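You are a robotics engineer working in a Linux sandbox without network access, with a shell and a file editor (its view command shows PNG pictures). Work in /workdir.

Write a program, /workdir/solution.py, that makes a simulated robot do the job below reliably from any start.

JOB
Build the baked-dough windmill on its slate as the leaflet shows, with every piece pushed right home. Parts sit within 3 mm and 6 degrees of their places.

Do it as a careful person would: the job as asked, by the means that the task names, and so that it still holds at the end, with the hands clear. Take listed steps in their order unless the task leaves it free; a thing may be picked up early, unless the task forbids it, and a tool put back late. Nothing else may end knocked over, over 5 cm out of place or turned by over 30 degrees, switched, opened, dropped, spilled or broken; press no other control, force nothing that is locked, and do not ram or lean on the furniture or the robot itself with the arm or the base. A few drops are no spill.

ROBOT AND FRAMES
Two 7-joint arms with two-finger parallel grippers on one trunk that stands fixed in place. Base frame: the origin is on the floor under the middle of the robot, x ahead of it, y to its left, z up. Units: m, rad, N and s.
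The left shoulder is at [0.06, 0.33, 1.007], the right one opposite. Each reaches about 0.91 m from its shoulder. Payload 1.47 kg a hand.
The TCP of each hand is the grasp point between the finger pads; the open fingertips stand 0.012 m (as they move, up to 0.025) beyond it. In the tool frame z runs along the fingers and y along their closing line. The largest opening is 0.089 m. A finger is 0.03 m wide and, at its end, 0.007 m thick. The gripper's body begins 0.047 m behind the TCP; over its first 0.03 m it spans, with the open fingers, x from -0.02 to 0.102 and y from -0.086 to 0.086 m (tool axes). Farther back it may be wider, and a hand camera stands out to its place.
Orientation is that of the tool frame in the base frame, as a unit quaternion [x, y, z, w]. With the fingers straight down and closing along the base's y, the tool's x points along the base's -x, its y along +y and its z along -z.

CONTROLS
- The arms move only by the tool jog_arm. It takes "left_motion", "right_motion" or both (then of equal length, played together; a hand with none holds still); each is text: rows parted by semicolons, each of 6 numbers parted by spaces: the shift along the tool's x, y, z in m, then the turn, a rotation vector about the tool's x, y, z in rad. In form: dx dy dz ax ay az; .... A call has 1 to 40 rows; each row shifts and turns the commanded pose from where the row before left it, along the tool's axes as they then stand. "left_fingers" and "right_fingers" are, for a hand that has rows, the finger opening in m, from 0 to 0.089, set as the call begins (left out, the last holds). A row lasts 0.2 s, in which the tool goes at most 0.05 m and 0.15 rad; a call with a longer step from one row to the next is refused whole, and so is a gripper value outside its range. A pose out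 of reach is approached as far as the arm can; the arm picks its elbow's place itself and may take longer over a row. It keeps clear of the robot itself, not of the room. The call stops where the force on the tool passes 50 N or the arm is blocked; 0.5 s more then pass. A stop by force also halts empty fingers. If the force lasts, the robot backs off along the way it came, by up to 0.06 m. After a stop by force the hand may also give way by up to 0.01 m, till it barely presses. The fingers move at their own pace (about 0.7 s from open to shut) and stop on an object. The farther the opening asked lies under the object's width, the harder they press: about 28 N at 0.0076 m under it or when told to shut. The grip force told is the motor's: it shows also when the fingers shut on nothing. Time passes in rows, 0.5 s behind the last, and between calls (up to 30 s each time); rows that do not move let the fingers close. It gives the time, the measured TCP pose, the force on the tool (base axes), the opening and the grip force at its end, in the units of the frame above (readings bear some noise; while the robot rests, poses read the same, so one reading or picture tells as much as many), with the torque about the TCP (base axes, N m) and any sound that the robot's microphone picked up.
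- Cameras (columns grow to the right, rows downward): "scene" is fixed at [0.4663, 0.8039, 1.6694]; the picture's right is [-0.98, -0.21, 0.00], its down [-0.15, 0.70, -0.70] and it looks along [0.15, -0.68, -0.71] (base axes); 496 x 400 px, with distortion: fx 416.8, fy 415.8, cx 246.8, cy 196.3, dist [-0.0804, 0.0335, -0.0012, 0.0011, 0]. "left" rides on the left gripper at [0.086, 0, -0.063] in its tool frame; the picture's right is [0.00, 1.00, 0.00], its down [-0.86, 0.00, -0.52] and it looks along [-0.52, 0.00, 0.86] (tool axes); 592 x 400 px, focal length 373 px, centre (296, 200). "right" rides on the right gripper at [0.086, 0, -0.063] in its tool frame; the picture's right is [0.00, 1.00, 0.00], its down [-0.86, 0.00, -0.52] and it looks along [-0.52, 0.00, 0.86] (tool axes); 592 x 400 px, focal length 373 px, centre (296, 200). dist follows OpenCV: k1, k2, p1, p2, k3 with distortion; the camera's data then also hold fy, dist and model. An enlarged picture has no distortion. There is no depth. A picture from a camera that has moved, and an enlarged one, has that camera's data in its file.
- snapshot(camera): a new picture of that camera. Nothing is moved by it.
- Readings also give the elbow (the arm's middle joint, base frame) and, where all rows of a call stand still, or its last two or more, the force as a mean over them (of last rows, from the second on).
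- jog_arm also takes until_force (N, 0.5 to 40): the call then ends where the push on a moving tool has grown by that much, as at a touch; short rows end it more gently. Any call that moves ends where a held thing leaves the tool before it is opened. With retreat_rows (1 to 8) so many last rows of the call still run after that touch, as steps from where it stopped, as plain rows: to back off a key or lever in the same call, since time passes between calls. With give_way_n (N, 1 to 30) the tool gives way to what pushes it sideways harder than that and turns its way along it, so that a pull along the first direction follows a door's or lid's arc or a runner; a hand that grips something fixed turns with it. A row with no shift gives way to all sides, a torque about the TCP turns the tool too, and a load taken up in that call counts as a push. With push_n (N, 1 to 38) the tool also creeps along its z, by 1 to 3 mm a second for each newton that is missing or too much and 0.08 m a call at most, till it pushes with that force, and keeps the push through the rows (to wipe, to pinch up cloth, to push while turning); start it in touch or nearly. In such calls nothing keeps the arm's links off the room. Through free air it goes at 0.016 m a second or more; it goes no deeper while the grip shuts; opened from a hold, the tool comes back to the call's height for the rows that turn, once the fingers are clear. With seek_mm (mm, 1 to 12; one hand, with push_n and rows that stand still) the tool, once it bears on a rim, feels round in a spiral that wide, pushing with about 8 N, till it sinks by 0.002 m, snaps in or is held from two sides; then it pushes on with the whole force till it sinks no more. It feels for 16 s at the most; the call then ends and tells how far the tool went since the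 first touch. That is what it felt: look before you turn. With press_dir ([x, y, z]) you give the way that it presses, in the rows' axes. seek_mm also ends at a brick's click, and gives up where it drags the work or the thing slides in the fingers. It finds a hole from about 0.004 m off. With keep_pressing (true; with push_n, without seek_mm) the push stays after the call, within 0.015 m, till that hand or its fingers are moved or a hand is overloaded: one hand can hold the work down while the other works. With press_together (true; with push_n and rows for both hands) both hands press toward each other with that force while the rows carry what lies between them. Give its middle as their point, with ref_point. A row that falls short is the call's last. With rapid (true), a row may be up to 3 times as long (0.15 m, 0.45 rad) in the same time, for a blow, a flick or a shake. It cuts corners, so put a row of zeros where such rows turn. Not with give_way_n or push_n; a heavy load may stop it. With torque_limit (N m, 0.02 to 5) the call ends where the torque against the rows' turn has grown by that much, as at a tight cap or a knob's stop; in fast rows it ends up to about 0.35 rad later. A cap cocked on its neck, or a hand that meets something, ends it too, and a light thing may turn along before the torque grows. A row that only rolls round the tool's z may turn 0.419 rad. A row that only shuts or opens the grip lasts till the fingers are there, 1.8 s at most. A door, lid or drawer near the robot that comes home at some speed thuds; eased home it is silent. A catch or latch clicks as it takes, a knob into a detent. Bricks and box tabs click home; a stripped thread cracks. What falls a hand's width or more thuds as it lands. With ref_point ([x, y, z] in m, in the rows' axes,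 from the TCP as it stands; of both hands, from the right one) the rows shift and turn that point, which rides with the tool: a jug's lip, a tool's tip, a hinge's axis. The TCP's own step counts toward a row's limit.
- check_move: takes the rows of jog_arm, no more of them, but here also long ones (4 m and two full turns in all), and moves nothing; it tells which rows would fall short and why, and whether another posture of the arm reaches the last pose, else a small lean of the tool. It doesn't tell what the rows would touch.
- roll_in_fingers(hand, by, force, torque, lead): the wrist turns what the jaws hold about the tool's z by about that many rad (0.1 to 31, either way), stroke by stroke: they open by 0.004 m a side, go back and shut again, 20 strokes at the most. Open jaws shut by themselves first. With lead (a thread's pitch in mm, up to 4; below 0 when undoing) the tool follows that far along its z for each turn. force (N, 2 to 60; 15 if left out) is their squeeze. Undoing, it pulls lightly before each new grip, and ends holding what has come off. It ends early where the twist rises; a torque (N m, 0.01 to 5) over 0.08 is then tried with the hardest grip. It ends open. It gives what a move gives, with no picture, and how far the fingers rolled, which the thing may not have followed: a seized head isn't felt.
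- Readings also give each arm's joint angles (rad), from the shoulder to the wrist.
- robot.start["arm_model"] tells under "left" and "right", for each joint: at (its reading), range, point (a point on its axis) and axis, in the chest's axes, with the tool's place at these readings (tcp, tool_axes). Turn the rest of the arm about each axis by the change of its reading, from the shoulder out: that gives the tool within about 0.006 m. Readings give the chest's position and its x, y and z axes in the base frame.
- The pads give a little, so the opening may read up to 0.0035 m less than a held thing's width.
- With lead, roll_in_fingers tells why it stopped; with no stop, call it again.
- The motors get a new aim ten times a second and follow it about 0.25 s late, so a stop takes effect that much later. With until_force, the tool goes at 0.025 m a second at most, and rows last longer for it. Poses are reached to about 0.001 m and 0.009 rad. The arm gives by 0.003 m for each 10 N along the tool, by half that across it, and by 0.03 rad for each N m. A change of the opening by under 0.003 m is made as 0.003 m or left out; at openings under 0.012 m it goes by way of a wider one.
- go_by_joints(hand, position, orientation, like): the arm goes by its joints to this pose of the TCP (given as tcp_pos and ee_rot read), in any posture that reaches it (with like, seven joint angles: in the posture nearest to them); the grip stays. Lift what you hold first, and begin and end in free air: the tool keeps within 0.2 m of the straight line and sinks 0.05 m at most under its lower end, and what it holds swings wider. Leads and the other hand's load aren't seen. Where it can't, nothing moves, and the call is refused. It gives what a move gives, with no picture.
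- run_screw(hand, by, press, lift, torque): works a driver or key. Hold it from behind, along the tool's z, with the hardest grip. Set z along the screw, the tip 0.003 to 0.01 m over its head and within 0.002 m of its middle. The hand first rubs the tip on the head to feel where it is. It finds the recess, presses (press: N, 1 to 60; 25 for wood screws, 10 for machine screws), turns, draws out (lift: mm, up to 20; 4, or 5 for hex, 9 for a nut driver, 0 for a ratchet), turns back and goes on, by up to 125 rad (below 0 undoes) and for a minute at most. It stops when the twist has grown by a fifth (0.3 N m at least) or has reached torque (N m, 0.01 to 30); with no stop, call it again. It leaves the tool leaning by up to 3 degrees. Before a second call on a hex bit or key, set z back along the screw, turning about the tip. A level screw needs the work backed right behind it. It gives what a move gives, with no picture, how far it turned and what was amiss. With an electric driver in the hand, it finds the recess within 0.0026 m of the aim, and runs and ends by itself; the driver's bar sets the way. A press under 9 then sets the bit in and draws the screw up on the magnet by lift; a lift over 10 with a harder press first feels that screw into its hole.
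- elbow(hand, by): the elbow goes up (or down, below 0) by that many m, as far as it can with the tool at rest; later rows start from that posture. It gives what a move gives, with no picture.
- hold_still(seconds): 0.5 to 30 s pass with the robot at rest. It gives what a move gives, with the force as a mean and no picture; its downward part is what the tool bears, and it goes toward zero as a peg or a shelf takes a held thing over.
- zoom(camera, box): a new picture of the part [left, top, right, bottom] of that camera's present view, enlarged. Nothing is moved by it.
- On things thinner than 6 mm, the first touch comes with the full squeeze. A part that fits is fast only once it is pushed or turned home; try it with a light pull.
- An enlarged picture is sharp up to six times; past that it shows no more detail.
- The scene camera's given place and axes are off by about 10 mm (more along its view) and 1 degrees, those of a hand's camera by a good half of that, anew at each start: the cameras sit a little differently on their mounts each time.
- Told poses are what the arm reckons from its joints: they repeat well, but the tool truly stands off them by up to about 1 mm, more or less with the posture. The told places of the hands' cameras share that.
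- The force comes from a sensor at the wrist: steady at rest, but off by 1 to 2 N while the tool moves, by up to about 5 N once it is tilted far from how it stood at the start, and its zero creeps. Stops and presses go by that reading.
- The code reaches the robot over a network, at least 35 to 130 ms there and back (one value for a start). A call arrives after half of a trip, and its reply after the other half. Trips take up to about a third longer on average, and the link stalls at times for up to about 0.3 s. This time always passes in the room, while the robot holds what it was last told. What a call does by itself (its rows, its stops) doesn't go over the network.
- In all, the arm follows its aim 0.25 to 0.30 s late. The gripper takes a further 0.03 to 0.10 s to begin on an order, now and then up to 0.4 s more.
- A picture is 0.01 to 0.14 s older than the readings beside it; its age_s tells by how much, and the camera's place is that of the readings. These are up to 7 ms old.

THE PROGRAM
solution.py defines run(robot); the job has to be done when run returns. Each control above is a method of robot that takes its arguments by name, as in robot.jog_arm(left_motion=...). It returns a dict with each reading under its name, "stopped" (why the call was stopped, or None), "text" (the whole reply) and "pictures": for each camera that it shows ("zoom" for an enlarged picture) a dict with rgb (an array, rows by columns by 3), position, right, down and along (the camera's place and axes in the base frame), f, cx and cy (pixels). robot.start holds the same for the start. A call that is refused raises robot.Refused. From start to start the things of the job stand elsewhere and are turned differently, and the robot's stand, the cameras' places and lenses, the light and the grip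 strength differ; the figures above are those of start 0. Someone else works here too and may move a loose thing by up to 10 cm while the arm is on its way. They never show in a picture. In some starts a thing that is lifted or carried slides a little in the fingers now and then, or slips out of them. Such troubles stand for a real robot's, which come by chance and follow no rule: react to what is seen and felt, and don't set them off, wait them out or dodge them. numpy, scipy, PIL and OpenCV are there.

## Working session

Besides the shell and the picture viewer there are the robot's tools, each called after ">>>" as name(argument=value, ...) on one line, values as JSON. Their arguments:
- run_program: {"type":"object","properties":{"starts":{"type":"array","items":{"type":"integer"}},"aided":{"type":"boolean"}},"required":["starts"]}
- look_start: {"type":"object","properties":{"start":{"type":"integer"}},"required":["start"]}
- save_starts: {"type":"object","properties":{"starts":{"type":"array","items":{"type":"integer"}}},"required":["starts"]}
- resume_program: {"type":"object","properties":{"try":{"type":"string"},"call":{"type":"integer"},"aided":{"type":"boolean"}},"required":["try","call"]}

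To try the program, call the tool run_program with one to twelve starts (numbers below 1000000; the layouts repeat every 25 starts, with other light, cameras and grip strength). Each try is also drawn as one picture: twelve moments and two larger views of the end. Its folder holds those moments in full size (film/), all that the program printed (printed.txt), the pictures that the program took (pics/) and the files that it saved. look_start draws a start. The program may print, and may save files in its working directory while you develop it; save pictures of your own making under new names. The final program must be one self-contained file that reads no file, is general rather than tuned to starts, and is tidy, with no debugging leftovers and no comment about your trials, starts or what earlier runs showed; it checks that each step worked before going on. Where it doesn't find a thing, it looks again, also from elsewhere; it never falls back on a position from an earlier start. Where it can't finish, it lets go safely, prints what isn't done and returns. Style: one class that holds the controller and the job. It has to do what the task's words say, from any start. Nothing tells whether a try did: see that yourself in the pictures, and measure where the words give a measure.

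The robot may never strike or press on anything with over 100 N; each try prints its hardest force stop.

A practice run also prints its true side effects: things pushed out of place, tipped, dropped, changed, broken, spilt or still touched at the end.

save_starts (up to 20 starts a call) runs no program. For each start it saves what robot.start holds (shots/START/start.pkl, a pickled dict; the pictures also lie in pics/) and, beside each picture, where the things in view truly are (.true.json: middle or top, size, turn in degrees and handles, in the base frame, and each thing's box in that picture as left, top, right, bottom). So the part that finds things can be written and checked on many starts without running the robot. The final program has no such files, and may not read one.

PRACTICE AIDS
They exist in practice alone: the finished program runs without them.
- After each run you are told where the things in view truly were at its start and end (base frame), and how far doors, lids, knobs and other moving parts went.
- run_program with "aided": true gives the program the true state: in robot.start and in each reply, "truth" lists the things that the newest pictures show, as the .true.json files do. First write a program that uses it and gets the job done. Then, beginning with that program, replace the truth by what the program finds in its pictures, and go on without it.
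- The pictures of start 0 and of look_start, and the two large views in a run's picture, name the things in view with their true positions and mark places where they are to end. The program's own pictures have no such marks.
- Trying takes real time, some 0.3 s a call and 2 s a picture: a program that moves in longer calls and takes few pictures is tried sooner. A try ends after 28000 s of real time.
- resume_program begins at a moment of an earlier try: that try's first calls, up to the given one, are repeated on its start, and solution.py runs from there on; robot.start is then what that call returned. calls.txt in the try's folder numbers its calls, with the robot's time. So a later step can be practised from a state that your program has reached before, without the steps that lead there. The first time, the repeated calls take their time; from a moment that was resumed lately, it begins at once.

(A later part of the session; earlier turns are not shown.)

```bash
cd /workdir && sed -n 330,660p src/g_main.py
```

```text
            usual = {'doorstep': thing.kind.stances, 'axle': [upright(X)]}.get(thing.name, [np.eye(4)])
            self.hunt(thing, views, usual, self.spots(grain(thing.form)))

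    def spots(self, step, around=None, within=np.inf):
        """A grid over the board and the table beside it."""
        corners = apply(self.board.frame, self.board.form.corners)[:, :2]
        spots = spots_within(corners.min(axis=0) - [0.05, 0.1], corners.max(axis=0) + [0.03, 0.1], step).reshape(-1, 2)
        return spots if around is None else spots[length(spots - around[:2]) < within]

    def hunt(self, thing, views, stances, spots):
        """Finds a piece that lies in one of some stances, or stands in the rack, at one of some spots."""
        kind, others = thing.kind, self.screens(thing)
        spots = likely_spots(views, kind.form, spots, self.ground, others)
        racked = np.isclose(self.ground(spots), self.rack.frame[2, 3])
        turns, fits = np.vstack([headings(kind, stance) for stance in stances]), []
        loose = spots if thing.frame is not None else spots[~racked]
        if len(loose):
            fits += search(views, kind, lying(kind.form, turns, loose, self.ground), FREE if len(stances) > 1 else FLAT, others)
        if kind.sunk is not None and racked.any():
            frames = lying(kind.form, headings(kind, np.eye(4)), spots[racked], self.ground)
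            frames[:, 2, 3] = self.rack.frame[2, 3] - kind.sunk * MM
            fits += search(views, kind, frames, FLAT, others)
        thing.mark, thing.frame = max(fits, key=lambda fit: fit[0], default=(0, pose([*spots[0], TABLE])))
        return thing.mark > FOUND

    def hand_for(self, place):
        return 'left' if place[1] > 0 else 'right'

    def study(self, thing, field):
        """Pictures of the place of a piece from three sides."""
        place = self.middle(thing)
        hand, views = self.hand_for(place), []
        self.park(OTHER[hand])
        for heading, slant in ((70, 45), (0, 0), (-70, 45)):
            if self.aim(hand, [place], 0.28, slanting(heading, slant), but=[thing]):
                views.append(self.look(hand, place, field))
        return views

    def tell_apart(self, one, other):
        """Looks two pieces of the same outline in the face, and swaps them if they were taken for each other."""
        margin = 0
        for thing, rival in ((one, other), (other, one)):
            hand, costs = self.hand_for(self.middle(thing)), 4 * np.abs(np.abs(SPHERE @ thing.frame[:3, 1]) - 0.7) + 4 * (SPHERE[:, 2] + 0.7) ** 2
            if self.aim(hand, apply(thing.frame, box(40, 8, (10, 40)) * MM), 0.28, costs, but=[thing]):
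                views = [self.look(hand, self.middle(thing), 0.15)]
                own, swapped = (refine(views, t.form, thing.frame, NEARLY, (4, 2), self.screens(thing))[1] for t in (thing, rival))
                margin += own - swapped
        if margin < 0:
            one.frame, other.frame = other.frame, one.frame

    def seek(self, thing):
        """Finds a piece anew: where it was, then near there, then anywhere."""
        kind = thing.kind
        for within in (0, 0.14, np.inf):
            last = thing.frame
            if within:
                views = self.study(thing, 0.32) if within < 1 else self.scan('left') + self.scan('right')
                if within > 1:
                    self.find_rack(views)
                self.hunt(thing, views, kind.stances, self.spots(grain(kind.form), self.middle(thing), within))
            views, place, others = self.study(thing, 0.2), self.middle(thing), self.screens(thing)
            if views:
                frame, mark, _ = refine(views, kind.form, thing.frame, NEARLY, (5, 3, 2, 1.5), others)
                fits = [(mark * colouring(views, kind.form, frame, others) + 0.08, frame)]
                for stances, bonus in (([np.eye(4)], 0.06), (kind.stances, 0.03), (list(map(upright, directions(60))), 0)):
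                    self.hunt(thing, views, stances, self.spots(grain(kind.form) * 0.7, place, 0.025))
                    fits.append((thing.mark + bonus, thing.frame))
                thing.mark, thing.frame = max(fits, key=lambda fit: fit[0])
                thing.studied = thing.mark > FOUND
                if thing.studied:
                    return
            thing.frame = last
        raise RuntimeError(f'the {thing.name} is not to be seen')

    def settled(self, thing):
        """The pose of a piece; where it nearly rests flat or stands in a hole, made so."""
        kind, frame = thing.kind, thing.frame
        ups = (np.array([np.eye(4), *kind.stances])[:, None] @ kind.alike)[..., 2, :3].reshape(-1, 3) @ frame[:3, :3].T
        up = ups[ups[:, 2].argmax()]
        frame = nudged(frame, self.middle(thing), np.append(np.zeros(3), turn_of(upright(up))))
        feet = apply(frame, kind.form.feet)
        lifts = [(self.ground(feet[:, :2]) - feet[:, 2]).max()]
        if kind.sunk is not None and frame[2, 2] > 0.999:
            lifts.append(self.ground(frame[:2, 3]) - kind.sunk * MM - frame[2, 3])
        lift = min(lifts, key=abs)
        return shifted(frame, Z * lift) if up[2] > np.cos(6 * DEG) and abs(lift) < 4 * MM else thing.frame

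    def spot(self, thing, views):
        """Checks in new pictures that a piece is where it was, and takes its place from them."""
        frame, mark, count = refine(views, thing.form, self.settled(thing), NEARLY, (7, 5, 3, 2), self.screens(thing))
        if mark > FOUND:
            thing.frame = frame
        elif count > 30 and (mark < FOUND / 2 or not thing.studied):
            self.lose(thing, 'does not show where it was')

    def lose(self, thing, trouble):
        thing.mark, thing.studied = 0, False
        raise RuntimeError(f'the {thing.name} {trouble}')

    def register(self, views, about, things, leeways, sweep, last=None):
        """Fits the mill, and things that each have some leeway, to pictures from one hand and then from the other.

        Gives how the mill seems moved to the first hand, the things' poses, marks for the mill and for each thing, and
        the fitted numbers, from which a later fit may go on.
        """
        mill = [t for t in self.built if not any(t is thing for thing in things)]
        pivots, sizes, spread = [], [], [MISTOLD, 1.3 * MISTOLD]
        for thing, leeway in zip(things, leeways):
            axes, squash, turns = np.eye(3), 1, leeway[3:]
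            if thing.hand:
                axes, squash = self.tool(thing.hand)[:3, :3].T, min(1, self.opening(thing.hand) / thing.width)
                turns = turns * min(1, thing.form.radius / 0.045) ** 1.5
            if thing.kind.wheel:
                axis = thing.frame[:3, 2]
                across = unit(np.cross(axes[1] if thing.hand else Z, axis))
                axes, turns = (across, np.cross(axis, across), axis), [*turns[:2], 2.5 * MM / thing.form.radius]
            pivots.append(framed(self.middle(thing), *axes))
            sizes.append(np.array([squash ** -0.3, squash, squash ** -0.3, 1]))
            spread += [leeway[:3], turns, 0.006 + (1 - squash) * np.array([0.15, 0.3])]
        spread = np.concatenate(spread)

        def placed(numbers, sized=True):
            moved = nudged(np.eye(4), about, numbers[:6])
            return [moved] + [(pivot if thing.hand else moved @ pivot) @ pose(row[:3], row[3:6])
                              @ (np.diag(size + [row[6], row[7], row[6], 0]) if sized else np.eye(4)) @ inv(pivot) @ thing.frame
                              for thing, row, pivot, size in zip(things, numbers[12:].reshape(-1, 8), pivots, sizes)]

        def cameras(numbers):
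            return [camera(view) if view.hand == views[0].hand else nudged(camera(view), about, numbers[6:12]) for view in views]

        def placing(numbers):
            backs = inv(np.array(cameras(numbers)))
            return [back @ frame for frame in placed(numbers) for back in backs]

        numbers = expected = last.numbers if last else np.zeros(len(spread))
        for reaches, together in (((28, 6), True), ((sweep, 6, 4), False), ((3, 2, 2), False))[bool(last):]:
            moved, *frames = placed(numbers)
            posed = [(t, moved @ t.frame) for t in mill] + list(zip(things, placed(numbers, False)[1:]))
            rest = self.screens(*self.built, *things)
            seen = [[] for _ in range(1 + len(things))]
            for view, eye in zip(views, cameras(numbers)):
                back = camera(view) @ inv(eye)
                screens = [(form, frame if form is view.screens[0][0] else back @ frame, margin) for form, frame, margin in view.screens + rest]
                sights = [sighting(view, t.form, back @ frame, screens + [(u.form, back @ f, -0.7 * MM if u is self.base else 0.5 * MM) for u, f in posed if u is not t])
                          for t, frame in posed]
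                joined = [i for i, (t, _) in enumerate(posed) if i < len(mill) or (together and not t.hand)]
                seen[0].append(merged(view, [(sights[i], posed[i][0].frame) for i in joined]))
                for i in range(len(mill), len(posed)):
                    seen[1 + i - len(mill)].append(merged(view, []) if i in joined else sights[i])
            numbers = adjust(sum(seen, []), placing, spread / (4 if last else 1), reaches, numbers, expected)
        shown = np.array(placing(numbers)).reshape(-1, len(views), 4, 4)
        moved, *frames = placed(numbers, False)
        return SimpleNamespace(moved=moved, frames=frames, marks=[agreement(*pair)[0] for pair in zip(seen, shown)], numbers=numbers, start=things[0].frame)

    def watch(self, hand, thing, rim):
        """Sets the other hand to see a held piece and a place, about along the closing line; gives the hands that see them."""
        skin = apply(thing.frame, thing.form.skin)
        lead = skin[np.argsort(length(skin - rim))[:len(skin) // 3]].mean(axis=0)
        points = [*(rim + 0.008 * SPHERE[::50] * [1, 1, 0] + [0, 0, 2 * MM]), *(lead + 0.008 * SPHERE[::50])]
        own = unit(rim - (self.tool(hand) @ CAMERA)[:3, 3])
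        costs = 4 * np.maximum(0.8 - np.abs(SPHERE @ self.tool(hand)[:3, 1]), 0) + 2 * (SPHERE @ own) ** 2 + 2 * (SPHERE[:, 2] + 0.5) ** 2
        return [hand, OTHER[hand]] if self.aim(OTHER[hand], points, 0.33, costs, but=[thing]) else [hand]

    # ------------------------------------------------------------ choosing holds

    def station(self, thing, frame, rise, cloud):
        """What each hold costs each hand at a pose of a piece that is entered or left by a rise; at first only as bounds."""
        grips, frames, up = holds(thing.kind), frame @ thing.kind.alike, unit(rise)
        heads = frames[:, None] @ grips.heads
        floor = max((apply(frame, thing.form.corners) @ up).min(), self.ground(apply(frame, thing.form.middle)[:2]) if up[2] > 0.9 else -np.inf)
        dips = np.full(heads.shape[:2], -floor)
        for width in set(grips.spans):
            dips[:, grips.spans == width] += (up @ heads[:, grips.spans == width, :3, :3] @ gripper(*openings(width)).corners.T).min(axis=-1)
        gaps = np.float32(2 * (up @ frames[:, :3] @ grips.tools[:, :, 3].T + dips[:, grips.group]))
        hopeful = heads[..., :3, 3] @ up + dips > -0.025
        efforts = np.full((2, *hopeful.shape), np.inf, np.float32)
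        efforts[:, hopeful] = self.efforts(heads[hopeful], rise)
        return SimpleNamespace(grips=grips, frames=frames, rise=rise, cloud=cloud, gaps=gaps, efforts=efforts, exact=np.zeros(gaps.shape, bool),
                               least=(efforts[..., grips.group] + crowding(gaps)).min(axis=1), seat=None)

    def efforts(self, tools, rise):
        poses = np.vstack([tools, tools @ BACK_OFF, shifted(tools, rise)])
        slant = 0.3 * np.arccos(np.clip(-tools[:, :3, 2] @ unit(rise), -1, 1)) + 3 * np.maximum((tools @ CAMERA)[:, :3, 2] @ unit(rise) + 0.2, 0)
        return [effort(self.arms[hand], poses, 0.03).reshape(3, -1).max(axis=0) + slant for hand in HANDS]

    def best_turn(self, station, side, hold):
        return (station.efforts[side, :, station.grips.group[hold]] + crowding(station.gaps[:, hold])).argmin()

    def probe(self, station, side, hold):
        """Makes the cost of a hold at a station exact; tells whether it was so already."""
        grips, turn = station.grips, self.best_turn(station, side, hold)
        if station.exact[turn, hold]:
            return True
        tool, form = station.frames[turn] @ grips.tools[hold], gripper(*openings(grips.widths[hold]))
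        gap = np.inf
        for frame, slack in ((tool, 0), (tool @ at_mm(0, 0, -18), 0), (tool @ at_mm(0, 0, -40), MM), (tool @ BACK_OFF, 8 * MM),
                             (shifted(tool, station.rise / 2), 0), (shifted(tool, station.rise), MM)):
            if gap > -3 * MM:
                gap = min(gap, nearness(form, frame, station.cloud) - slack)
                station.gaps[turn, hold] = min(station.gaps[turn, hold], self.headroom(form, frame) - slack)
        kin = np.flatnonzero(grips.group == grips.group[hold])
        station.gaps[turn, kin] = np.minimum(station.gaps[turn, kin], np.where(station.exact[turn, kin], np.inf,
                                                                              gap + length((grips.tools[kin] - grips.tools[hold])[:, :3, 3])))
        station.exact[turn, hold] = True
        station.least[:, kin] = (station.efforts[:, :, grips.group[hold], None] + crowding(station.gaps[:, kin])).min(axis=1)
        return False

    def link(self, source, target, worst=np.inf):
        """The cheapest hold that serves at two stations, or None."""
        grips, best, probes = source.grips, None, 0
        untried = grips.costs.copy()
        while probes < 3000:
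            totals = untried + source.least + target.least
            side, hold = np.unravel_index(totals.argmin(), totals.shape)
            if totals[side, hold] >= (best.cost - 0.05 - 0.002 * probes if best else worst):
                break
            cost, exact = totals[side, hold], False
            while not exact and cost < totals[side, hold] + 1:
                exact = all(self.probe(end, side, hold) for end in sorted((source, target), key=lambda end: -end.least[side, hold]))
                cost, probes = grips.costs[side, hold] + source.least[side, hold] + target.least[side, hold], probes + 1
            if exact:
                untried[side, hold] = np.inf
                start, goal = (end.frames[self.best_turn(end, side, hold)] for end in (source, target))
                if cost < (best.cost if best else worst) and all(np.isfinite(self.efforts((frame @ grips.tools[hold])[None], end.rise)[side])
                                                                 for frame, end in ((start, source), (goal, target))):
                    best = SimpleNamespace(cost=cost, hand=HANDS[side], tool=grips.tools[hold], width=grips.widths[hold],
                                           kin=(side, grips.group == grips.group[hold]),
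                                           start=start, rise=source.rise, goal=goal, target=target)
        return best

    def free_spots(self, thing, count):
        """Places with the most room round them: on the board, or else on the table at its ends."""
        spots, depth = self.spots(0.01), apply(self.board.frame, self.board.form.corners)[:, 0]
        heights = self.ground(spots)
        level = np.all([self.ground(spots + 0.6 * thing.form.radius * way) == heights for way in SPHERE[240:260, :2]], axis=0)
        spots = spots[level & (heights <= self.board.frame[2, 3]) & (np.abs(spots[:, 0] - depth.mean()) < np.ptp(depth) / 2 - 0.02)]
        room = KDTree(np.vstack([self.cloud(thing, self.board)[::3, :2], self.reserved])).query(spots)[0] - thing.form.radius
        merit, chosen = np.minimum(room, 0.05) - 0.05 * length(spots - [0.52, 0]) + 2 * (self.ground(spots) - TABLE), []
        while len(chosen) < count and (room > 0.008).any():
            chosen.append(spots[np.where(room > 0.008, merit, -1).argmax()])
            room[length(spots - chosen[-1]) < 0.13] = 0
        return chosen

    def seat_station(self, thing, seat):
        goal = seat.parent.frame @ seat.place
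        station = self.station(thing, goal, goal[:3, 2] * (seat.depth + HOVER), self.near(goal[:3, 3], thing))
        station.seat = seat
        return station

    def near(self, place, but):
        cloud = self.cloud(but)
        return cloud[length(cloud - place) < 0.3]

    def rests(self, thing):
        """Stations at which a piece may be set down to be taken anew: on a free spot, or with its tab in a free slot."""
        kind, stations = thing.kind, []
        for spot in self.free_spots(thing, 3):
            cloud = self.near([*spot, TABLE], thing)
            for stance in kind.steady:
                folds = np.sum(kind.alike[:, :3, :3] @ stance[2, :3] @ stance[2, :3] > 0.999)
                for turn in spin(Z, np.arange(0, 360 / folds, 30)) @ stance @ pose(-kind.form.middle):
                    height = self.ground(spot) - apply(turn, kind.form.corners)[:, 2].min()
                    stations.append(self.station(thing, shifted(turn, [*spot, height]), Z * LIFT, cloud))
        for (x, y), turn in product(((0, -11), (-72, -70), (72, -70)), (0, 180)) if kind.sunk == 0 else ():
            place = at_mm(x, y, 0) @ spin(Z, turn)
            if nearness(kind.form, self.base.frame @ place, self.cloud(thing, self.base)) > 3 * MM:
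                stations.append(self.seat_station(thing, SimpleNamespace(parent=self.base, place=place, depth=9 * MM)))
        return stations

    def route(self, thing, seat):
        """The hold with which to take a piece: to its seat, or to a rest from which it can get there."""
        ideal = seat.parent.frame @ seat.place
        off = apply(inv(ideal), self.middle(thing)) - thing.form.middle
        rise = ideal[:3, 2] * (seat.depth + HOVER - off[2]) if length(off[:2]) < 6 * MM and abs(off[2]) < seat.depth else Z * LIFT
        source, target = self.station(thing, thing.frame, rise, self.near(self.middle(thing), thing)), self.seat_station(thing, seat)
        best = self.link(source, target)
        if not best or best.cost > 6:
            rests, worst = self.rests(thing), best.cost - 1 if best else 20
            for rest in sorted(rests, key=lambda r: least_between(source, r) + least_between(r, target))[:25]:
                second = self.link(rest, target, min(worst, 2 * worst - least_between(source, rest)))
                first = second and self.link(source, rest, 2 * worst - second.cost)
                if first:
                    best, worst = first, (first.cost + second.cost) / 2
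            if not best:
                lasts = [rest for rest in sorted(rests, key=lambda r: least_between(r, target))[:25] if self.link(rest, target)]
                order = sorted(rests, key=lambda r: least_between(source, r) + min([least_between(r, last) for last in lasts], default=np.inf))
                best = next(filter(None, (self.link(source, rest) for rest in order[:25] if lasts)), None)
        if not best:
            self.lose(thing, 'offers no hold that takes it to its seat')
        return best

    def route_aside(self, thing):
        """The hold with which to take a piece to a free spot."""
        source, best = self.station(thing, thing.frame, Z * LIFT, self.near(self.middle(thing), thing)), None
        for rest in sorted(self.rests(thing), key=lambda r: least_between(source, r))[:25]:
            best = not rest.seat and self.link(source, rest, best.cost if best else np.inf) or best
        if not best:
            self.lose(thing, 'offers no hold that takes it out of the way')
        return best

    # ------------------------------------------------------------ handling

    def close_on(self, thing, plan):
        """Takes hold of a piece where it is; gives the tool pose that was aimed at."""
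        hand, wide = plan.hand, openings(plan.width)[0] * MM
        self.park(OTHER[hand])
        if self.drift(hand) > 0.5:
            self.park(hand)
        self.travel(hand, plan.start @ plan.tool @ BACK_OFF, wide)
        self.spot(thing, [self.look(hand)])
        goal = nearest_alike(thing.kind, thing.frame, plan.start) @ plan.tool
        self.glide(hand, goal @ at_mm(0, 0, -45))
        if not self.glide(hand, goal, 4 * MM, until_force=5):
            if length((self.tool(hand) - goal)[:3, 3]) > 3.5 * MM:
                self.lose(thing, 'could not be reached by the fingers')
            self.glide(hand, shifted(self.tool(hand), Z * MM))
        self.move(hand, opening=plan.width + 1.5 * MM)
        self.move(hand, opening=plan.width - (2 if thing.kind.wheel else 3 if plan.width < 0.015 else 4) * MM, rest=3)
        if not self.gripping(hand) or abs(self.opening(hand) - plan.width + MM) > 3 * MM:
            self.lose(thing, 'is not between the fingers')
        return goal

    def pick(self, thing, plan):
        """Takes a piece up."""
        hand, goal = plan.hand, self.close_on(thing, plan)
        thing.hand, thing.width, thing.studied = hand, plan.width, False
        thing.grasp = shifted(inv(plan.tool), (inv(self.tool(hand)) @ goal)[:3, 3] * [1, 0, 1])
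        self.glide(hand, shifted(self.tool(hand), plan.rise), 6 * MM, rest=1)

    def let_go(self, hand):
        """Opens the fingers and draws them back."""
```

```bash
cd /workdir && sed -n 660,990p src/g_main.py
```

```text
        """Opens the fingers and draws them back."""
        thing = self.load(hand)
        if thing:
            thing.hand = None
        self.move(hand, opening=openings(thing.width)[0] * MM if thing else self.opening(hand) + PLAY * MM, rest=3)
        self.move(hand, np.vstack([straight(self.tool(hand), self.tool(hand) @ at_mm(0, 0, -24), 8 * MM),
                                   straight(self.tool(hand) @ at_mm(0, 0, -24), self.tool(hand) @ BACK_OFF)]))

    def set_down(self, thing, goal):
        hand = thing.hand
        self.travel(hand, shifted(goal, Z * LIFT) @ inv(thing.grasp))
        self.glide(hand, shifted(goal, Z * 12 * MM) @ inv(thing.grasp))
        self.glide(hand, shifted(goal, -Z * 4 * MM) @ inv(thing.grasp), 2 * MM, until_force=3)
        self.let_go(hand)
        thing.frame = goal

    def slides(self, views, thing):
        """The likeliest poses of a piece that may have slid between the fingers."""
        pivot = self.tool(thing.hand) @ pose(Z * 0.012)
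        moves = RANDOM.normal(size=(3000, 6)) * SLID
        fits = search(views, thing.kind, pivot @ pose(moves[:, :3], moves[:, 3:]) @ inv(pivot) @ thing.frame, [MM] * 3 + [0.02] * 3, self.screens(thing))
        return [frame for _, frame in fits[:2] if np.any(np.greater(offset(thing.kind, frame, thing.frame), (2 * MM, 3 * DEG)))]

    def sight(self, eyes, thing, goal, seat, last=None, engaged=False):
        """Fits a held piece and its seat to new pictures, going on from the last fit if that still serves; None if they do not show.

        The fit tells the tool pose at which the piece would be home, the axes of its seat, and how far that itself stands out.
        """
        parent, hand, held, rim = seat.parent, thing.hand, thing.frame, self.rim(thing, seat)
        views = [self.look(eye, (rim + self.middle(thing)) / 2, 0.12) for eye in eyes]
        if thing.kind.wheel:
            views.append(self.look(hand, self.middle(thing), 0.06))
        things, leeways = [thing], [IN_HAND]
        if parent is not self.base:
            things, leeways = [thing, parent], [IN_HAND, SEATED if parent.frame[2, 2] > 0.5 else HUNG]
        fits = [self.register(views, rim, things, leeways, 8, last)] if last else []
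        if not last or max(np.subtract(last.marks, fits[0].marks)) > 0.1:
            fits += [self.register(views, rim, things, leeways, sweep) for sweep in (8, 28)]
            for thing.frame in self.slides(views, thing) if not engaged and max(fit.marks[1] for fit in fits) < CLEAR else ():
                fits += [self.register(views, rim, things, leeways, sweep) for sweep in (8, 28)]
        fit = max(fits, key=lambda fit: sum(fit.marks) - np.dot((15, 0.6), offset(thing.kind, fit.frames[0], held)))
        thing.frame, thing.grasp = fit.start, inv(self.tool(hand)) @ fit.start
        found = (fit.moved @ parent.frame if parent is self.base else fit.frames[1]) @ seat.place
        play = (found - fit.moved @ parent.frame @ seat.place)[:3, 3]
        fit.home = shifted(fit.moved @ goal, play) @ inv(fit.frames[0]) @ self.tool(hand)
        fit.axes, fit.slack = found[:3, :3], max(0, play @ found[:3, 2])
        return fit if min(fit.marks) > FOUND else None

    def rim(self, thing, seat):
        """Where a piece first meets its seat."""
        return apply(seat.parent.frame @ seat.place, Z * (seat.depth + min(0, thing.form.corners[:, 2].min())))

    def short_of(self, thing, fit):
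        """By what shift and turn, in the axes of its seat, a held piece is off its place."""
        return (miss((fit.home @ thing.grasp)[None], thing.frame[None])[0].reshape(2, 3) @ fit.axes).ravel()

    def line_up(self, eyes, thing, goal, seat, aside):
        """Brings a held piece just before its seat, a little shifted and turned aside; gives the last fit."""
        fit, level = None, goal[2, 2] ** 2 < 0.5
        for _ in range(4):
            fit = self.sight(eyes, thing, goal, seat, fit)
            if not fit:
                self.base.mark = 0
                raise RuntimeError(f'the {thing.name} or its seat does not look as it should')
            fit.home = nudged(fit.home, (fit.home @ thing.grasp)[:3, 3], aside)
            error = self.short_of(thing, fit)
            self.glide(thing.hand, shifted(fit.home, fit.axes[:, 2] * (seat.depth + 6 * MM)), 6 * MM)
            if length(error[:2]) < (0.8 if level else 1.5) * MM and length(error[3:]) < 0.02:
                break
        return fit

    def lower_in(self, thing, seat, fit):
        """Presses a piece down into its seat; tells whether it may be let go.

        The grip narrows a socket, so a piece that has one only comes down the last of the way as the fingers open.
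        """
        self.glide(thing.hand, shifted(fit.home, fit.axes[:, 2] * -3 * MM), 2 * MM, until_force=7 if seat.parent is self.base else 4)
        return self.short_of(thing, fit)[2] < (seat.depth + MM if thing.form.holes else 3 * MM)

    def slide_in(self, eyes, thing, goal, seat, fit):
        """Pushes a piece level into its seat; tells whether it is home.

        The tower tips under a push that is too light to be felt on the move, so the hand goes by stages and feels and looks between them.
        """
        hand, axis, seen, allowed = thing.hand, fit.axes[:, 2], fit, 0
        calm = self.felt(hand)
        heights = [seat.depth - 4.5 * MM, *np.linspace(seat.depth - 7.5 * MM, 3 * MM, int(seat.depth / 0.01) + 1)]
        for stage, height in enumerate(heights):
            if not self.glide(hand, shifted(fit.home, axis * (height - allowed)), 2 * MM, until_force=4):
                return False
            push = (self.felt(hand) - calm) @ axis / TIPPING
            doubt = stage < 2 or push > 0.5
            if doubt or height == heights[-1]:
                latest = self.sight(eyes, thing, goal, seat, seen, engaged=True)
                seen = latest or seen
                yielded = (fit.home - seen.home)[:3, 3] @ axis
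                if doubt and (not latest or push + (yielded - allowed) / (3.5 * MM) > 1):
                    return False
                allowed = yielded if stage else 0
        self.glide(hand, shifted(fit.home, -axis * (np.clip(allowed + seen.slack, -MM, 4 * MM) + 0.5 * MM)), MM, until_force=4)
        return True

    def felt(self, hand):
        self.now = self.robot.hold_still(seconds=1)
        return np.array(self.now[hand + '_force'])

    def insert(self, thing, goal, seat):
        """Brings a held piece before its seat, lines it up by both cameras and pushes it home.

        A level one is aimed a little high, as an axle lifts easily; one on the tower toward a line just before its axis,
        so that the play does not add up when the sails are pushed on.
        """
        hand, ideal = thing.hand, seat.parent.frame @ seat.place
        level, lean = ideal[2, 2] < 0.5, (apply(self.base.frame, TOWER - 0.5 * MM * Y) - ideal[:3, 3]) * [1, 1, 0]
        bias = Z * 0.3 * MM if level else np.clip(0.6 * lean, -0.6 * MM, 0.6 * MM) * (length(lean) < 0.01)
        self.travel(hand, shifted(goal, ideal[:3, 2] * (seat.depth + HOVER)) @ inv(thing.grasp))
        eyes = self.watch(hand, thing, self.rim(thing, seat))
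        for count, (*aside, turn) in enumerate(DITHER):
            shift = ideal[:3, :2] @ aside if count > 1 else bias
            fit = self.line_up(eyes, thing, goal, seat, np.append(shift, ideal[:3, 2] * turn / thing.form.radius))
            if self.slide_in(eyes, thing, goal, seat, fit) if level else self.lower_in(thing, seat, fit):
                self.let_go(hand)
                thing.frame, thing.seat = ideal, seat
                return self.verify(thing, eyes)
            self.glide(hand, shifted(self.tool(hand), fit.axes[:, 2] * (seat.depth + 10 * MM - self.short_of(thing, fit)[2])), 3 * MM)
        raise RuntimeError(f'the {thing.name} does not go in')

    def sits(self, thing, views):
        """Whether pictures show a piece where it should be on the mill, and the pose that they show."""
        fit = max((self.register(views, self.middle(thing), [thing], [LOOSE], sweep) for sweep in (8, 28)), key=lambda fit: sum(fit.marks))
        frame, thing.mark = inv(fit.moved) @ fit.frames[0], fit.marks[1]
        shift, angle = offset(thing.kind, frame, thing.frame)
        return thing.mark > FOUND and shift < 2.5 * MM and angle < 4 * DEG + 1.5 * MM / thing.form.radius, frame

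    def verify(self, thing, eyes):
        """Checks that a piece that was let go sits right, if need be from more sides."""
        good, frame = self.sits(thing, [self.look(eye, self.middle(thing), field) for eye in eyes for field in (0.12, 1)])
        if not good:
            views = self.study(thing, 0.15)
            good, frame = self.sits(thing, views) if views else (good, frame)
        if not good:
            thing.frame = frame
            raise RuntimeError(f'the {thing.name} does not sit right')
        self.note(thing, frame)

    def note(self, thing, frame):
        """Takes a piece to be home in its seat, and as far aside within its play as a fitted pose tells."""
        ideal = thing.seat.parent.frame @ thing.seat.place
        thing.frame = ideal @ pose((apply(inv(ideal) @ frame, thing.form.middle) - thing.form.middle) * [1, 1, 0])

    def due(self, thing):
        """Where a built piece would be if no joint had play."""
        return self.due(thing.seat.parent) @ thing.seat.place if thing.seat else thing.frame

    def gauge(self):
        """Fits the tower piece by piece to a picture from each side; gives how far the roof and what it carries are off on average."""
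        tower, target = [t for t in self.built if t.frame[2, 3] > self.base.frame[2, 3] + 0.03], apply(self.base.frame, TOWER + 0.09 * Z)
        self.park(HANDS[1])
        views = [self.look(hand, target, 0.3) for hand in HANDS if self.aim(hand, [target], 0.36, slanting(-50 * SIDE[hand], 60), but=self.things())]
        fit = len(views) == 2 and self.register(views, target, tower, [LOOSE] * len(tower), 8)
        if not fit or min(fit.marks[:6]) < FOUND:
            raise RuntimeError('the tower does not show well')
        offsets = []
        for thing, frame, mark in zip(tower, inv(fit.moved) @ np.array(fit.frames), fit.marks[1:]):
            self.note(thing, frame if mark > FOUND else thing.seat.parent.frame @ thing.seat.place)
            offsets.append(apply(frame if mark > FOUND else thing.frame, thing.form.middle) - apply(self.due(thing), thing.form.middle))
        return np.mean(offsets[4:], axis=0) * [1, 1, 0]

    def place(self, thing, goal, station):
        if station.seat:
            self.insert(thing, goal, station.seat)
        else:
            self.set_down(thing, goal)

    def put_away(self, thing):
        """Lays a held piece on the board: in a steady stance if the hold allows one, else as it hangs."""
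        side, grips = HANDS.index(thing.hand), holds(thing.kind)
        hold = length((grips.tools - inv(thing.grasp))[:, :3].reshape(-1, 12)).argmin()
        self.park(OTHER[thing.hand])
        for rest in sorted(self.rests(thing), key=lambda r: r.least[side, hold] + (5 if r.seat else 0)):
            while not self.probe(rest, side, hold):
                pass
            if np.isfinite(rest.least[side, hold]):
                return self.place(thing, rest.frames[self.best_turn(rest, side, hold)], rest)
        self.abandon(thing)

    def abandon(self, thing):
        """Lowers a piece from the parked hand until it or the hand meets the board, and lets it go."""
        hand = thing.hand
        self.park(OTHER[hand])
        self.park(hand)
        for spot in self.free_spots(thing, 6):
            if self.reach(hand, shifted(self.tool(hand), [*spot, ABOVE_ALL + 2 * thing.form.radius] - self.middle(thing))):
                self.glide(hand, shifted(self.tool(hand), Z * (TABLE - self.middle(thing)[2])), 4 * MM, until_force=4)
                break
        self.let_go(hand)
        thing.mark = 0

    def clear_hands(self):
        """Draws empty hands back from whatever they are close to."""
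        for hand in HANDS:
            if not self.load(hand) and next(self.room_at(hand, [self.tool(hand)], None))[0] < 0.015:
                self.let_go(hand)

    # ------------------------------------------------------------ the steps

    def persist(self, task, step, *arguments, tries=TRIES):
        """Tries a step, each time with empty hands, until it tells that it is done."""
        for _ in range(tries):
            try:
                self.clear_hands()
                if self.base.mark < FOUND:
                    self.check_base()
                for thing in filter(None, map(self.load, HANDS)):
                    self.put_away(thing)
                if step(*arguments):
                    return
            except (RuntimeError, self.robot.Refused) as trouble:
                print(f'Trying again: {trouble}.')
        raise RuntimeError(f'{task} did not work')

    def carry(self, thing, seat=None):
        """Takes a piece to its seat or to a rest on the way there, or without a seat out of the way; tells whether it has arrived.

        A hold with which that goes wrong costs more from then on.
        """
        if thing.mark < FOUND + 0.1 and not thing.studied:
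            self.seek(thing)
        plan = self.route(thing, seat) if seat else self.route_aside(thing)
        thing.kind.holds.costs[plan.kin] += 1
        self.pick(thing, plan)
        self.place(thing, plan.goal, plan.target)
        thing.kind.holds.costs[plan.kin] -= 1
        return plan.target.seat is seat

    def askew(self):
        """By how many degrees the base has to turn for the mill to face the robot."""
        return np.degrees(np.arctan2(-self.base.frame[1, 1], self.base.frame[0, 1]))

    def swivel(self, centre):
        """Draws the base to a spot and turns it by up to a quarter, with the fingers in two slots; tells whether it then faces the robot.

        The fingers lean to get in corner first, and are set upright for the turn.
        """
        base, end, turn = self.base, tip(IN_SLOTS), np.clip(self.askew(), -95, 95)
        erect = max(pose(TOWER + Z * (end - 7 * MM)) @ spin(Z, [0, 90, 180, 270]) @ spin(X, 180), key=lambda tool: (base.frame @ tool)[0, 0])
        leaning = erect @ pose([-7 * MM, 0, end + MM]) @ spin(Y, 25) @ pose([14.5 * MM, 0, -end])
        there = levelled(shifted(base.frame, [*(centre - base.frame[:2, 3]), 0]), base.frame[2, 3])
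        turning = there @ spin(Z, [*np.linspace(0, turn, 26), turn - 3 * np.sign(turn)]) @ erect
        hand = min(HANDS, key=lambda h: effort(self.arms[h], np.array([base.frame @ leaning, *turning])).max())
        self.park(OTHER[hand])
        self.travel(hand, base.frame @ leaning @ BACK_OFF, IN_SLOTS)
        self.spot(base, [self.look(hand)])
        for aside in (0, 1.2, -1.2, 2.4, -2.4):
            goal = base.frame @ leaning @ at_mm(0, aside, 0)
            self.glide(hand, shifted(goal, Z * 18 * MM))
            self.glide(hand, goal, 3 * MM, until_force=5)
            if self.tool(hand)[2, 3] < goal[2, 3] + 3 * MM:
                self.move(hand, np.vstack([straight(goal, there @ leaning, 4 * MM), straight(there @ leaning, there @ erect, 2 * MM), turning]))
                self.base_at(levelled(self.tool(hand) @ inv(erect), base.frame[2, 3]))
                break
        self.glide(hand, shifted(self.tool(hand), Z * 0.06), 6 * MM)
        self.check_base()
        return abs(self.askew()) < 15

    def face_base(self):
        """Turns a base that faces away, as the hands cannot reach round the mill; first clears the room for that."""
        if abs(self.askew()) > 15:
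            spots = self.spots(0.005, self.base.frame[:3, 3], 0.12)
            spots = spots[spots[:, 0] + SWEEP < self.back() + 5 * MM]
            swept = np.array([KDTree(apply(t.frame, t.form.cloud)[:, :2]).query(spots)[0] < SWEEP for t in (self.rack, *self.pieces)])
            best = np.argmin([9, *(t.form.radius for t in self.pieces)] @ swept + 0.2 * length(spots - self.base.frame[:2, 3]))
            self.reserved = self.spots(0.01, spots[best], SWEEP)
            for thing in compress(self.pieces, swept[1:, best]):
                self.persist(f'setting the {thing.name} aside', self.carry, thing)
            self.persist('turning the base', self.swivel, spots[best])
            self.reserved = self.reserved[:0]

    def plumb(self, roof):
        """Draws the tower upright by its roof where the play of its joints has added up; tells whether no more can be done about that."""
        lean = self.gauge()
        station = length(lean) > UPRIGHT and self.station(roof, roof.frame, Z * MM, self.near(self.middle(roof), roof))
        plan = station and self.link(station, station)
        if plan:
            self.close_on(roof, plan)
            self.glide(plan.hand, shifted(self.tool(plan.hand), -lean), 0.5 * MM)
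            self.let_go(plan.hand)
        return not plan

    def mount(self, name, carrier, place, depth):
        """One step of the leaflet."""
        seat = SimpleNamespace(parent=next(t for t in self.built if t.name == carrier), place=place, depth=depth)
        spares = [t for t in self.pieces if t.name == name and not any(t is b for b in self.built)]
        thing = min(spares, key=lambda t: length(self.middle(t) - apply(seat.parent.frame, place[:3, 3])))
        self.persist(f'mounting the {name}', self.carry, thing, seat)
        self.built.append(thing)
        for roof in [t for t in self.built if t.name == 'roof']:
            with suppress(RuntimeError):
                self.persist('setting the tower upright', self.plumb, roof, tries=4)

    def finish(self):
        """Leaves both hands empty and out of the way."""
        self.clear_hands()
        for hand in HANDS:
            if self.load(hand):
                self.abandon(self.load(hand))
            self.park(hand)

    def build(self):
        try:
            self.survey()
            self.face_base()
            for name, carrier, seat, depth in leaflet():
                self.mount(name, carrier, seat, depth * MM)
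        except (RuntimeError, self.robot.Refused) as trouble:
            print(f'Stopped: {trouble}. Not mounted: {", ".join(name for name, *_ in leaflet()[len(self.built) - 1:])}.')
        try:
            self.finish()
        except (RuntimeError, self.robot.Refused) as trouble:
            print(f'The hands could not be put away: {trouble}.')


def run(robot):
    Windmill(robot).build()
```

```bash
cd /workdir && cat src/c_parts.py src/f_plan.py
```

```text
# ---------------------------------------------------------------- the kit
# Every piece is drawn as it is mounted: z points away from its seat, y to the back of the mill.

TABLE = 0.74
HOLE = 10.5
TOWER = np.array([0, 25, 0]) * MM


def tab(colour):
    return solid(np.vstack([box(30, 8, (0, -6.5)), box(27, 6, (-9, -9))]), colour)


def slot(x, y, z=0, across=False):
    wide, deep = (4.6, 15.6) if across else (15.6, 4.6)
    return block((x - wide, x + wide), (y - deep, y + deep), (z - HOLE, z))


def bore(x, y, radius, z=0, depth=HOLE):
    return turned([(radius, z - depth), (radius, z)], centre=(x, y))


def rounded(wide, deep, radius):
    arc = ring(radius, 0, 24)[:, :2]
    return arc + np.sign(arc) * (np.array([wide, deep]) / 2 - radius)


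def wall(wide, patches):
    return shape([block(wide - 0.8, 7.6, (0, 51.8), 'brown'), tab('brown')] + [slab(p, 1, (-4.1, 4.1), 'dark') for p in patches])


def window(x):
    return [(x - 7, 20), (x + 7, 20), (x - 7, 36), (x + 7, 36)]


def fence():
    pickets = [slab([(x - 3.4, 0), (x + 3.4, 0), (x - 3.4, 29), (x + 3.4, 29), (x, 33.6)], 1, (-3.6, 3.6), 'gold')
               for x in np.arange(-25, 26, 12.5)]
    return shape([block(61, 8, (0, 6), 'gold'), block(61, 5.5, (18.2, 25), 'gold'), tab('gold')] + pickets)


def peg(wide, foot, colour):
    return turned([(wide / 2, foot), (wide / 2, foot + 8.5), (wide / 2 - 1.5, foot + 11)], colour, 4)


def storey(foot, socket, wide, colour):
    return shape([turned([(foot / 2 - 0.2, 0.2), (foot / 2 - 4.1, 29.8)], colour, 8), peg(wide, 29.8, colour)],
                 [block(socket + 1.2, socket + 1.2, (0.2, 12))])


def roof():
    dome = turned([(28, 0), (28, 29.8), (20, 41), (10, 48)], 'dark', 8)
    fan = slab(ring(18, 0, 16, (62, 30))[:, :2], 0, (-6, 6), 'brown', ragged=True)
    return shape([dome, block(14, (28, 59.6), (9.2, 23), 'dark'), fan],
                 [block(23.2, 23.2, (0, 12)), block(11.2, (-28, 16), (15.5, 26.7)), bore(0, 0, 4.5, 48, 15)],
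                 [np.insert(ring(half, 0, 4, (0, 21.1))[:, :2], 1, -28.8, axis=1) for half in (6.5, 8.1)])


def sail(colour):
    solids, holes = [turned([(15.8, 0.1), (15.8, 9.9)], colour, 32), block(196, 7.5, (1.8, 8.2), colour)], [block(11.2, 11.2, (0.1, 9.9))]
    for s in (-1, 1):
        solids.append(block((31 * s, 97 * s), (0, 28.8 * s), (2.8, 7.2), colour))
        holes += [block((s * x, s * (x + 8.8)), (s * y, s * (y + 8.8)), (2.8, 7.2)) for x in 34.8 + 12.45 * np.arange(5) for y in (4.3, 16.7)]
    return shape(solids, holes)


def piece(form, folds, grips, flips=False, sunk=None, wheel=False):
    """A kind of piece: its shape, the turns that leave it alike, where it may be held, how deep its foot goes into a hole.

    A wheel is small and held by its round rim, so only its square hole shows how it is turned.
    """
    alike = spin(Z, np.arange(folds) * 360 / folds)
    if flips:
        alike = np.vstack([alike, alike @ pose(form.middle) @ spin(X, 180) @ pose(-form.middle)])
    return SimpleNamespace(form=form, alike=alike, grips=grips, sunk=sunk, wheel=wheel, stances=stances(form, alike), steady=stances(form, alike, 0.17), holds=None)


def grip(axis, xs, ys, zs, cost=0.0, turns=(0,)):
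    """Two opposite faces of a box that the pads may press, closing along an axis."""
    return [SimpleNamespace(axis=axis, corners=box(xs, ys, zs) * MM, cost=cost, turn=spin(Z, t)) for t in turns]


def kit():
    door = [(-12, 2), (12, 2)] + [(12 * np.cos(a), 28 + 12 * np.sin(a)) for a in np.linspace(0, np.pi, 9)]
    base = shape([slab(rounded(236, 176, 16), 2, (-12, 0), 'brown'), block(250, 190, (-22, -12), 'slate')],
                 [slot(0, y) for y in (61, -11, -25)] + [slot(x, 25, across=True) for x in (-36, 36)]
                 + [slot(x, -70) for x in (-72, 72)] + [bore(-90, 30, 9.6), bore(90, 58, 15.6), bore(90, -2, 15.6)], spacing=3)
    step = shape([block(35.5, (-11.6, 7.6), (0, 6.6), 'gold'), block(35.5, (-3.6, 7.6), (6.6, 13.4), 'gold'), tab('gold')],
                 lines=[box(35.8, (-3.6, 7.8), (6.8, 7))[[0, 2, 6, 4]]], spacing=1.5)
    sack = shape([turned([(13, 0), (15, 3), (15, 23), (13, 26.5), (5, 33.5)], 'flour'), turned([(7.2, 33.5), (7.2, 37)], 'dark', 16),
                  turned([(5, 36), (10.5, 42.8)], 'flour', 16, ragged=True)], spacing=1.5)
    sheaf = shape([turned([(9, 0), (9, 30)], 'brown'), turned([(10.5, 30), (10.5, 33)], 'dark'), turned([(9, 33), (15, 55)], 'brown'),
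                   turned([(16, 55), (19.5, 62), (20, 70), (12, 73)], 'gold', 16, ragged=True)], spacing=1.5)
    finial = shape([turned([(4, 0), (4, 14)], 'gold', 16), turned([(4, 14), (8.5, 18), (8.5, 26.5), (2, 36)], 'gold')], spacing=1)
    deck = shape([turned([(28, -9), (31, -5), (31, 0)], 'gold', 4), turned([(59.8, 0), (59.8, 7)], 'gold', 8), peg(36, 7, 'gold')],
                 lines=[ring(r, 7.4, 8) for r in (54.5, 57.5)], spacing=2.5)
    axle = shape([turned([(3.5, -42), (4.9, -39.5), (4.9, 51.5), (3.5, 54)], 'brown', 4), block(17.6, 17.6, (0.2, 11.8), 'brown')], spacing=1.5)
    cap = shape([turned([(13, 0.2), (13, 9.8)], 'brown', 32)], [block(11.2, 11.2, (0.2, 9.8))], spacing=1)
    wide_wall = grip(1, 78, 8, (0, 52)) + grip(0, 80, 6, (0, 52), 1.0)
    hub = grip(1, 1, 32, (0, 10)) + grip(1, 1, 32, (0, 10), 0.3, (-60, -45, -30, -15, 15, 30, 45, 60))
    return {
        'base': piece(base, 1, []),
        'rack': piece(shape([block(208, 199, (-14, 0), 'wood')], spacing=4), 2, []),
        'two-window wall': piece(wall(80, [window(-18), window(18)]), 2, wide_wall, sunk=0),
        'door wall': piece(wall(80, [door]), 2, wide_wall, sunk=0),
        'one-window wall': piece(wall(63, [window(0)]), 2, grip(1, 60, 8, (0, 52)) + grip(0, 62.8, 6, (0, 52), 1.0), sunk=0),
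        'flour sack': piece(sack, 24, grip(1, 1, 30, (3, 23))),
        'doorstep': piece(step, 1, grip(0, 36, (-8, 7), (0, 12)) + grip(1, 34, (-12, 8), (0, 6), 0.3)
                          + grip(2, 27, (-2, 3), (-9, 14), 0.6), sunk=0),
        'wheat sheaf': piece(sheaf, 24, grip(1, 1, 39.5, (58, 71)) + grip(1, 1, 18, (2, 29), 0.5), sunk=HOLE),
        'picket fence': piece(fence(), 2, grip(1, 56, 7.5, (0, 29)) + grip(0, 62, 6, (0, 24), 1.0), sunk=0),
        'gallery deck': piece(deck, 4, grip(1, 34, 36, (7, 15.5)) + grip(1, 56, 62, (-5, 0), 1.5)),
        'large storey': piece(storey(72, 36, 30, 'brown'), 4, grip(1, 28, 30, (30, 38.5)) + grip(1, 26, 71, (1, 12), 1.5)),
        'medium storey': piece(storey(64, 30, 25, 'brown'), 4, grip(1, 23, 25, (30, 38.5)) + grip(1, 23, 63, (1, 12), 1.5)),
        'small storey': piece(storey(56, 25, 22, 'brown'), 4, grip(1, 20, 22, (30, 38.5)) + grip(1, 20, 55, (1, 12), 1.5)),
        'roof': piece(roof(), 1, grip(0, 56, 23, (0, 30)) + grip(0, 12, (50, 74), (24, 42), 8)),
        'finial': piece(finial, 24, grip(1, 1, 17, (18, 27)), sunk=HOLE),
        'axle': piece(axle, 4, grip(1, 16, 18, (0, 12)), flips=True),
        'dark sail': piece(sail('dark'), 2, hub),
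        'light sail': piece(sail('gold'), 2, hub),
        'hub cap': piece(cap, 4, grip(1, 1, 26, (0, 10), 0, range(0, 90, 15)), flips=True, wheel=True),
    }


def leaflet():
    """The pieces in their order: each with what carries it, its seat on that, and how far (mm) it goes in or down along a wall."""
    across = spin(Z, 90)
    return [('two-window wall', 'base', at_mm(0, 61.5, 0), 9), ('door wall', 'base', at_mm(0, -11.5, 0), 9),
            ('one-window wall', 'base', at_mm(-36.3, 25, 0) @ across, 52), ('one-window wall', 'base', at_mm(36.3, 25, 0) @ across, 52),
            ('flour sack', 'base', at_mm(90, 58, -HOLE), HOLE), ('flour sack', 'base', at_mm(90, -2, -HOLE), HOLE),
            ('doorstep', 'base', at_mm(0, -25, 0), 52), ('wheat sheaf', 'base', at_mm(-90, 30, -HOLE), HOLE),
            ('picket fence', 'base', at_mm(-72, -70, 0), 9), ('picket fence', 'base', at_mm(72, -70, 0), 9),
            ('gallery deck', 'base', at_mm(0, 25, 52), 9), ('large storey', 'gallery deck', at_mm(0, 0, 7), 11),
            ('medium storey', 'large storey', at_mm(0, 0, 30), 11), ('small storey', 'medium storey', at_mm(0, 0, 30), 11),
            ('roof', 'small storey', at_mm(0, 0, 30), 11), ('finial', 'roof', at_mm(0, 0, 34.6), 14),
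            ('axle', 'roof', at_mm(0, -28, 21.1) @ spin(X, 90), 42), ('dark sail', 'axle', at_mm(0, 0, 12), 42),
            ('light sail', 'axle', at_mm(0, 0, 22) @ across, 32), ('hub cap', 'axle', at_mm(0, 0, 32), 22)]


# ---------------------------------------------------------------- grasps and paths

SPHERE = directions(500)
PLAY = 9
BACK_OFF = at_mm(0, 0, -70)


def holds(kind):
    """The ways to hold a piece: tool poses in its frame, the widths between the pads, costs for each hand, and groups that point alike."""
    if kind.holds is None:
        rows, heads, spans = [], [], []
        for grip, angle in product(kind.grips, range(0, 360, 15)):
            low, high = grip.corners.min(axis=0), grip.corners.max(axis=0)
            closing, width = np.eye(3)[grip.axis], (high - low)[grip.axis]
            forward_axis = apply(spin(closing, angle), np.roll(closing, 1))
            frame = grip.turn @ framed((low + high) / 2, np.cross(closing, forward_axis), closing, forward_axis)
            both = [frame @ pose(-Z * 0.018) @ spin(Z, turn) for turn in (0, 180)]
            fresh = []
            for flip, head in enumerate(both):
                if not any(np.abs(kind.alike @ head - known).max(axis=(1, 2)).min() < 1e-5 and span == width for known, span in zip(heads, spans)):
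                    fresh.append((len(heads), flip))
                    heads.append(head)
                    spans.append(width)
            lines = [[0] if c else np.linspace(a, b, int((b - a) / MM) + 1) for a, b, c in zip(low, high, closing)]
            face = apply(inv(frame) @ grip.turn, np.stack(np.meshgrid(*lines), axis=-1).reshape(-1, 3))[:, ::2]
            x, y, z = apply(inv(frame), kind.form.cloud).T
            middle = apply(inv(frame), kind.form.middle)[::2]
            for side in np.array([0, -4, 4, -8, 8, -11, 11, -15, 15]) * MM if fresh else ():
                under = face[np.abs(face[:, 0] - side) < 13 * MM]
                if len(under) < 8:
                    continue
                wider = (np.abs(x - side) < 16.5 * MM) & (np.abs(np.abs(y) - width / 2 - 11 * MM) < 10 * MM)
                deepest = min(z[wider].min(initial=1) - 1.3 * MM, z[np.abs(x - side) < 28 * MM].min() + 50 * MM,
                              under[:, 1].max() - 1.2 * MM, under[:, 1].min() + 24 * MM)
                for end in deepest - np.array([0, 1.5, 3, 4.5, 6.5, 9, 12, 15]) * MM:
                    patch = under[under[:, 1] < end - MM]
                    if len(patch) >= 6 and end - patch[:, 1].min() > 4.9 * MM:
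                        cost = (grip.cost + 0.6 * np.log(max(1, 14 * MM / (end - patch[:, 1].min()))) + 0.4 * np.log(max(1, 6 * MM / length(patch.std(axis=0))))
                                + abs(patch[:, 0].mean() - side) / 0.04 + length(patch.mean(axis=0) - middle) / 0.12)
                        rows += [(number, side * (1 - 2 * flip), end - tip(width), width, cost) for number, flip in fresh]
        group, side, depth, widths, costs = np.array(rows).T
        group, heads = group.astype(int), np.array(heads)
        tools = heads[group] @ pose(np.column_stack([side, 0 * side, depth + 0.018]))
        _, first, group = np.unique(group, return_index=True, return_inverse=True)
        kind.holds = SimpleNamespace(tools=tools, widths=widths, costs=np.tile(costs, (2, 1)), group=group, heads=tools[first], spans=widths[first])
    return kind.holds


def openings(width):
    """The openings (mm) between which the fingers go on a thing of some width."""
    narrow = round(width / MM)
    return min(89, narrow + PLAY), narrow


def nearness(form, frame, cloud, within=0.03):
    """The least gap between a shape at a pose and a cloud of points."""
    points = apply(inv(frame), cloud)
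    points = points[np.all((points > form.corners.min(axis=0) - within) & (points < form.corners.max(axis=0) + within), axis=1)]
    return min(gap_to(body, points).min(initial=within) for body in form.solids)


def effort(arm, tools, spare=0.0):
    """How awkward tool poses are for an arm; endless where it cannot reach them."""
    angles, room = posture(arm, tools)
    costs = (np.clip(1 - room / 0.03, 0, 1) + 2 * np.maximum(np.abs(angles[:, 6]) - 2.3, 0) + 0.05 * np.abs(angles[:, 6])
             + 0.2 * np.abs(angles[:, 4]) + np.maximum(0.6 - angles[:, 5], 0) + 2 * np.maximum(angles[:, 3] - 2.4, 0))
    inboard = tools[:, 1, 3] * np.sign(arm.shoulder[1]) < -0.22
    return np.where(at_ease(arm, angles, tools, spare) & (room > 0.006) & (np.abs(angles[:, 6]) < 2.8) & ~inboard, costs, np.inf)


def straight(start, end, stride=0.035):
    """The poses of a straight move, one for each row."""
    turn = turn_of(inv(start) @ end)
    count = max(1, int(np.ceil(max(length((end - start)[:3, 3]) / stride, length(turn) / 0.12))))
    shares = np.arange(1, count + 1)[:, None] / count
    return pose(shares * (end - start)[:3, 3]) @ start @ pose(turn=shares * turn)


def swing(arm, start, end):
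    """The poses on the way that the joints take evenly, kept from sagging."""
    (first, last), _ = posture(arm, np.array([start, end]))
    count = int(np.abs(last - first).max() / 0.1) + 2
    path = forward(arm, first + np.linspace(0, 1, count)[1:, None] * (last - first))[0]
    path[:, 2, 3] = np.maximum(path[:, 2, 3], min(start[2, 3], end[2, 3]))
    path[-1] = end
    return np.vstack([straight(a, b, 0.045) for a, b in zip([start, *path], path)])


def postures_along(arm, angles, path):
    """The postures that an arm takes on a path, or None where it would not keep up."""
    rows = []
    for goal in path:
        angles = follow(arm, follow(arm, angles, goal[None]), goal[None])
        rows.append(angles[0])
    return np.array(rows) if at_ease(arm, np.array(rows), path)[len(rows) // 8:].all() else None


def limbs(arm, angles):
    """Points along the arm from the shoulder to the fingers, for rows of joint angles."""
    tools, points, _ = forward(arm, angles)
    joints = np.concatenate([points[:, [1, 3, 5]], apply(tools, [(0, 0, -0.22), (0, 0, -0.04), (0.07, 0, -0.07)])], axis=1)
    return np.concatenate([joints[:, :-1] + share * np.diff(joints, axis=1) for share in (0.25, 0.5, 0.75, 1)], axis=1)


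def crowding(gaps):
    """What it costs to work with so little room."""
    return np.where(gaps > MM, 2 * np.clip(1 - (gaps - MM) / (7 * MM), 0, 1) ** 2, np.inf)


def least_between(one, other):
    """What a hold that serves at two stations costs at the least."""
    return min(99, (one.grips.costs + one.least + other.least).min())


def viewpoints(target, ways, distance):
    """Tool poses whose camera looks at a target along each of some ways, rolled all round."""
    right = unit(np.cross(ways, X + 2 * Z))
    cameras = np.array([framed(target - distance * w, r, np.cross(w, r), w) for w, r in zip(ways, right)])
    return cameras[:, None] @ spin(Z, np.arange(0, 360, 15)) @ inv(CAMERA)


def slanting(heading, degrees):
    """For each direction of view, the cost of being off one that leans from straight down toward a heading."""
    return 4 * np.arccos(SPHERE @ apply(spin(Z, heading) @ spin(Y, -degrees), -Z))


def nearest_alike(kind, frame, wanted):
    """Of the poses in which a piece looks the same, the one that is turned most like a wanted one."""
    frames = frame @ kind.alike
    return frames[np.einsum('nij,ij->n', frames[:, :3, :3], wanted[:3, :3]).argmax()]


def offset(kind, frame, wanted):
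    """How far (m) and by what angle a piece is off a wanted pose."""
    frame = nearest_alike(kind, frame, wanted)
    angle = length(turn_of(inv(wanted) @ frame)) if len(kind.alike) < 24 else np.arccos(min(1, frame[:3, 2] @ wanted[:3, 2]))
    return length(apply(frame, kind.form.middle) - apply(wanted, kind.form.middle)), angle
```

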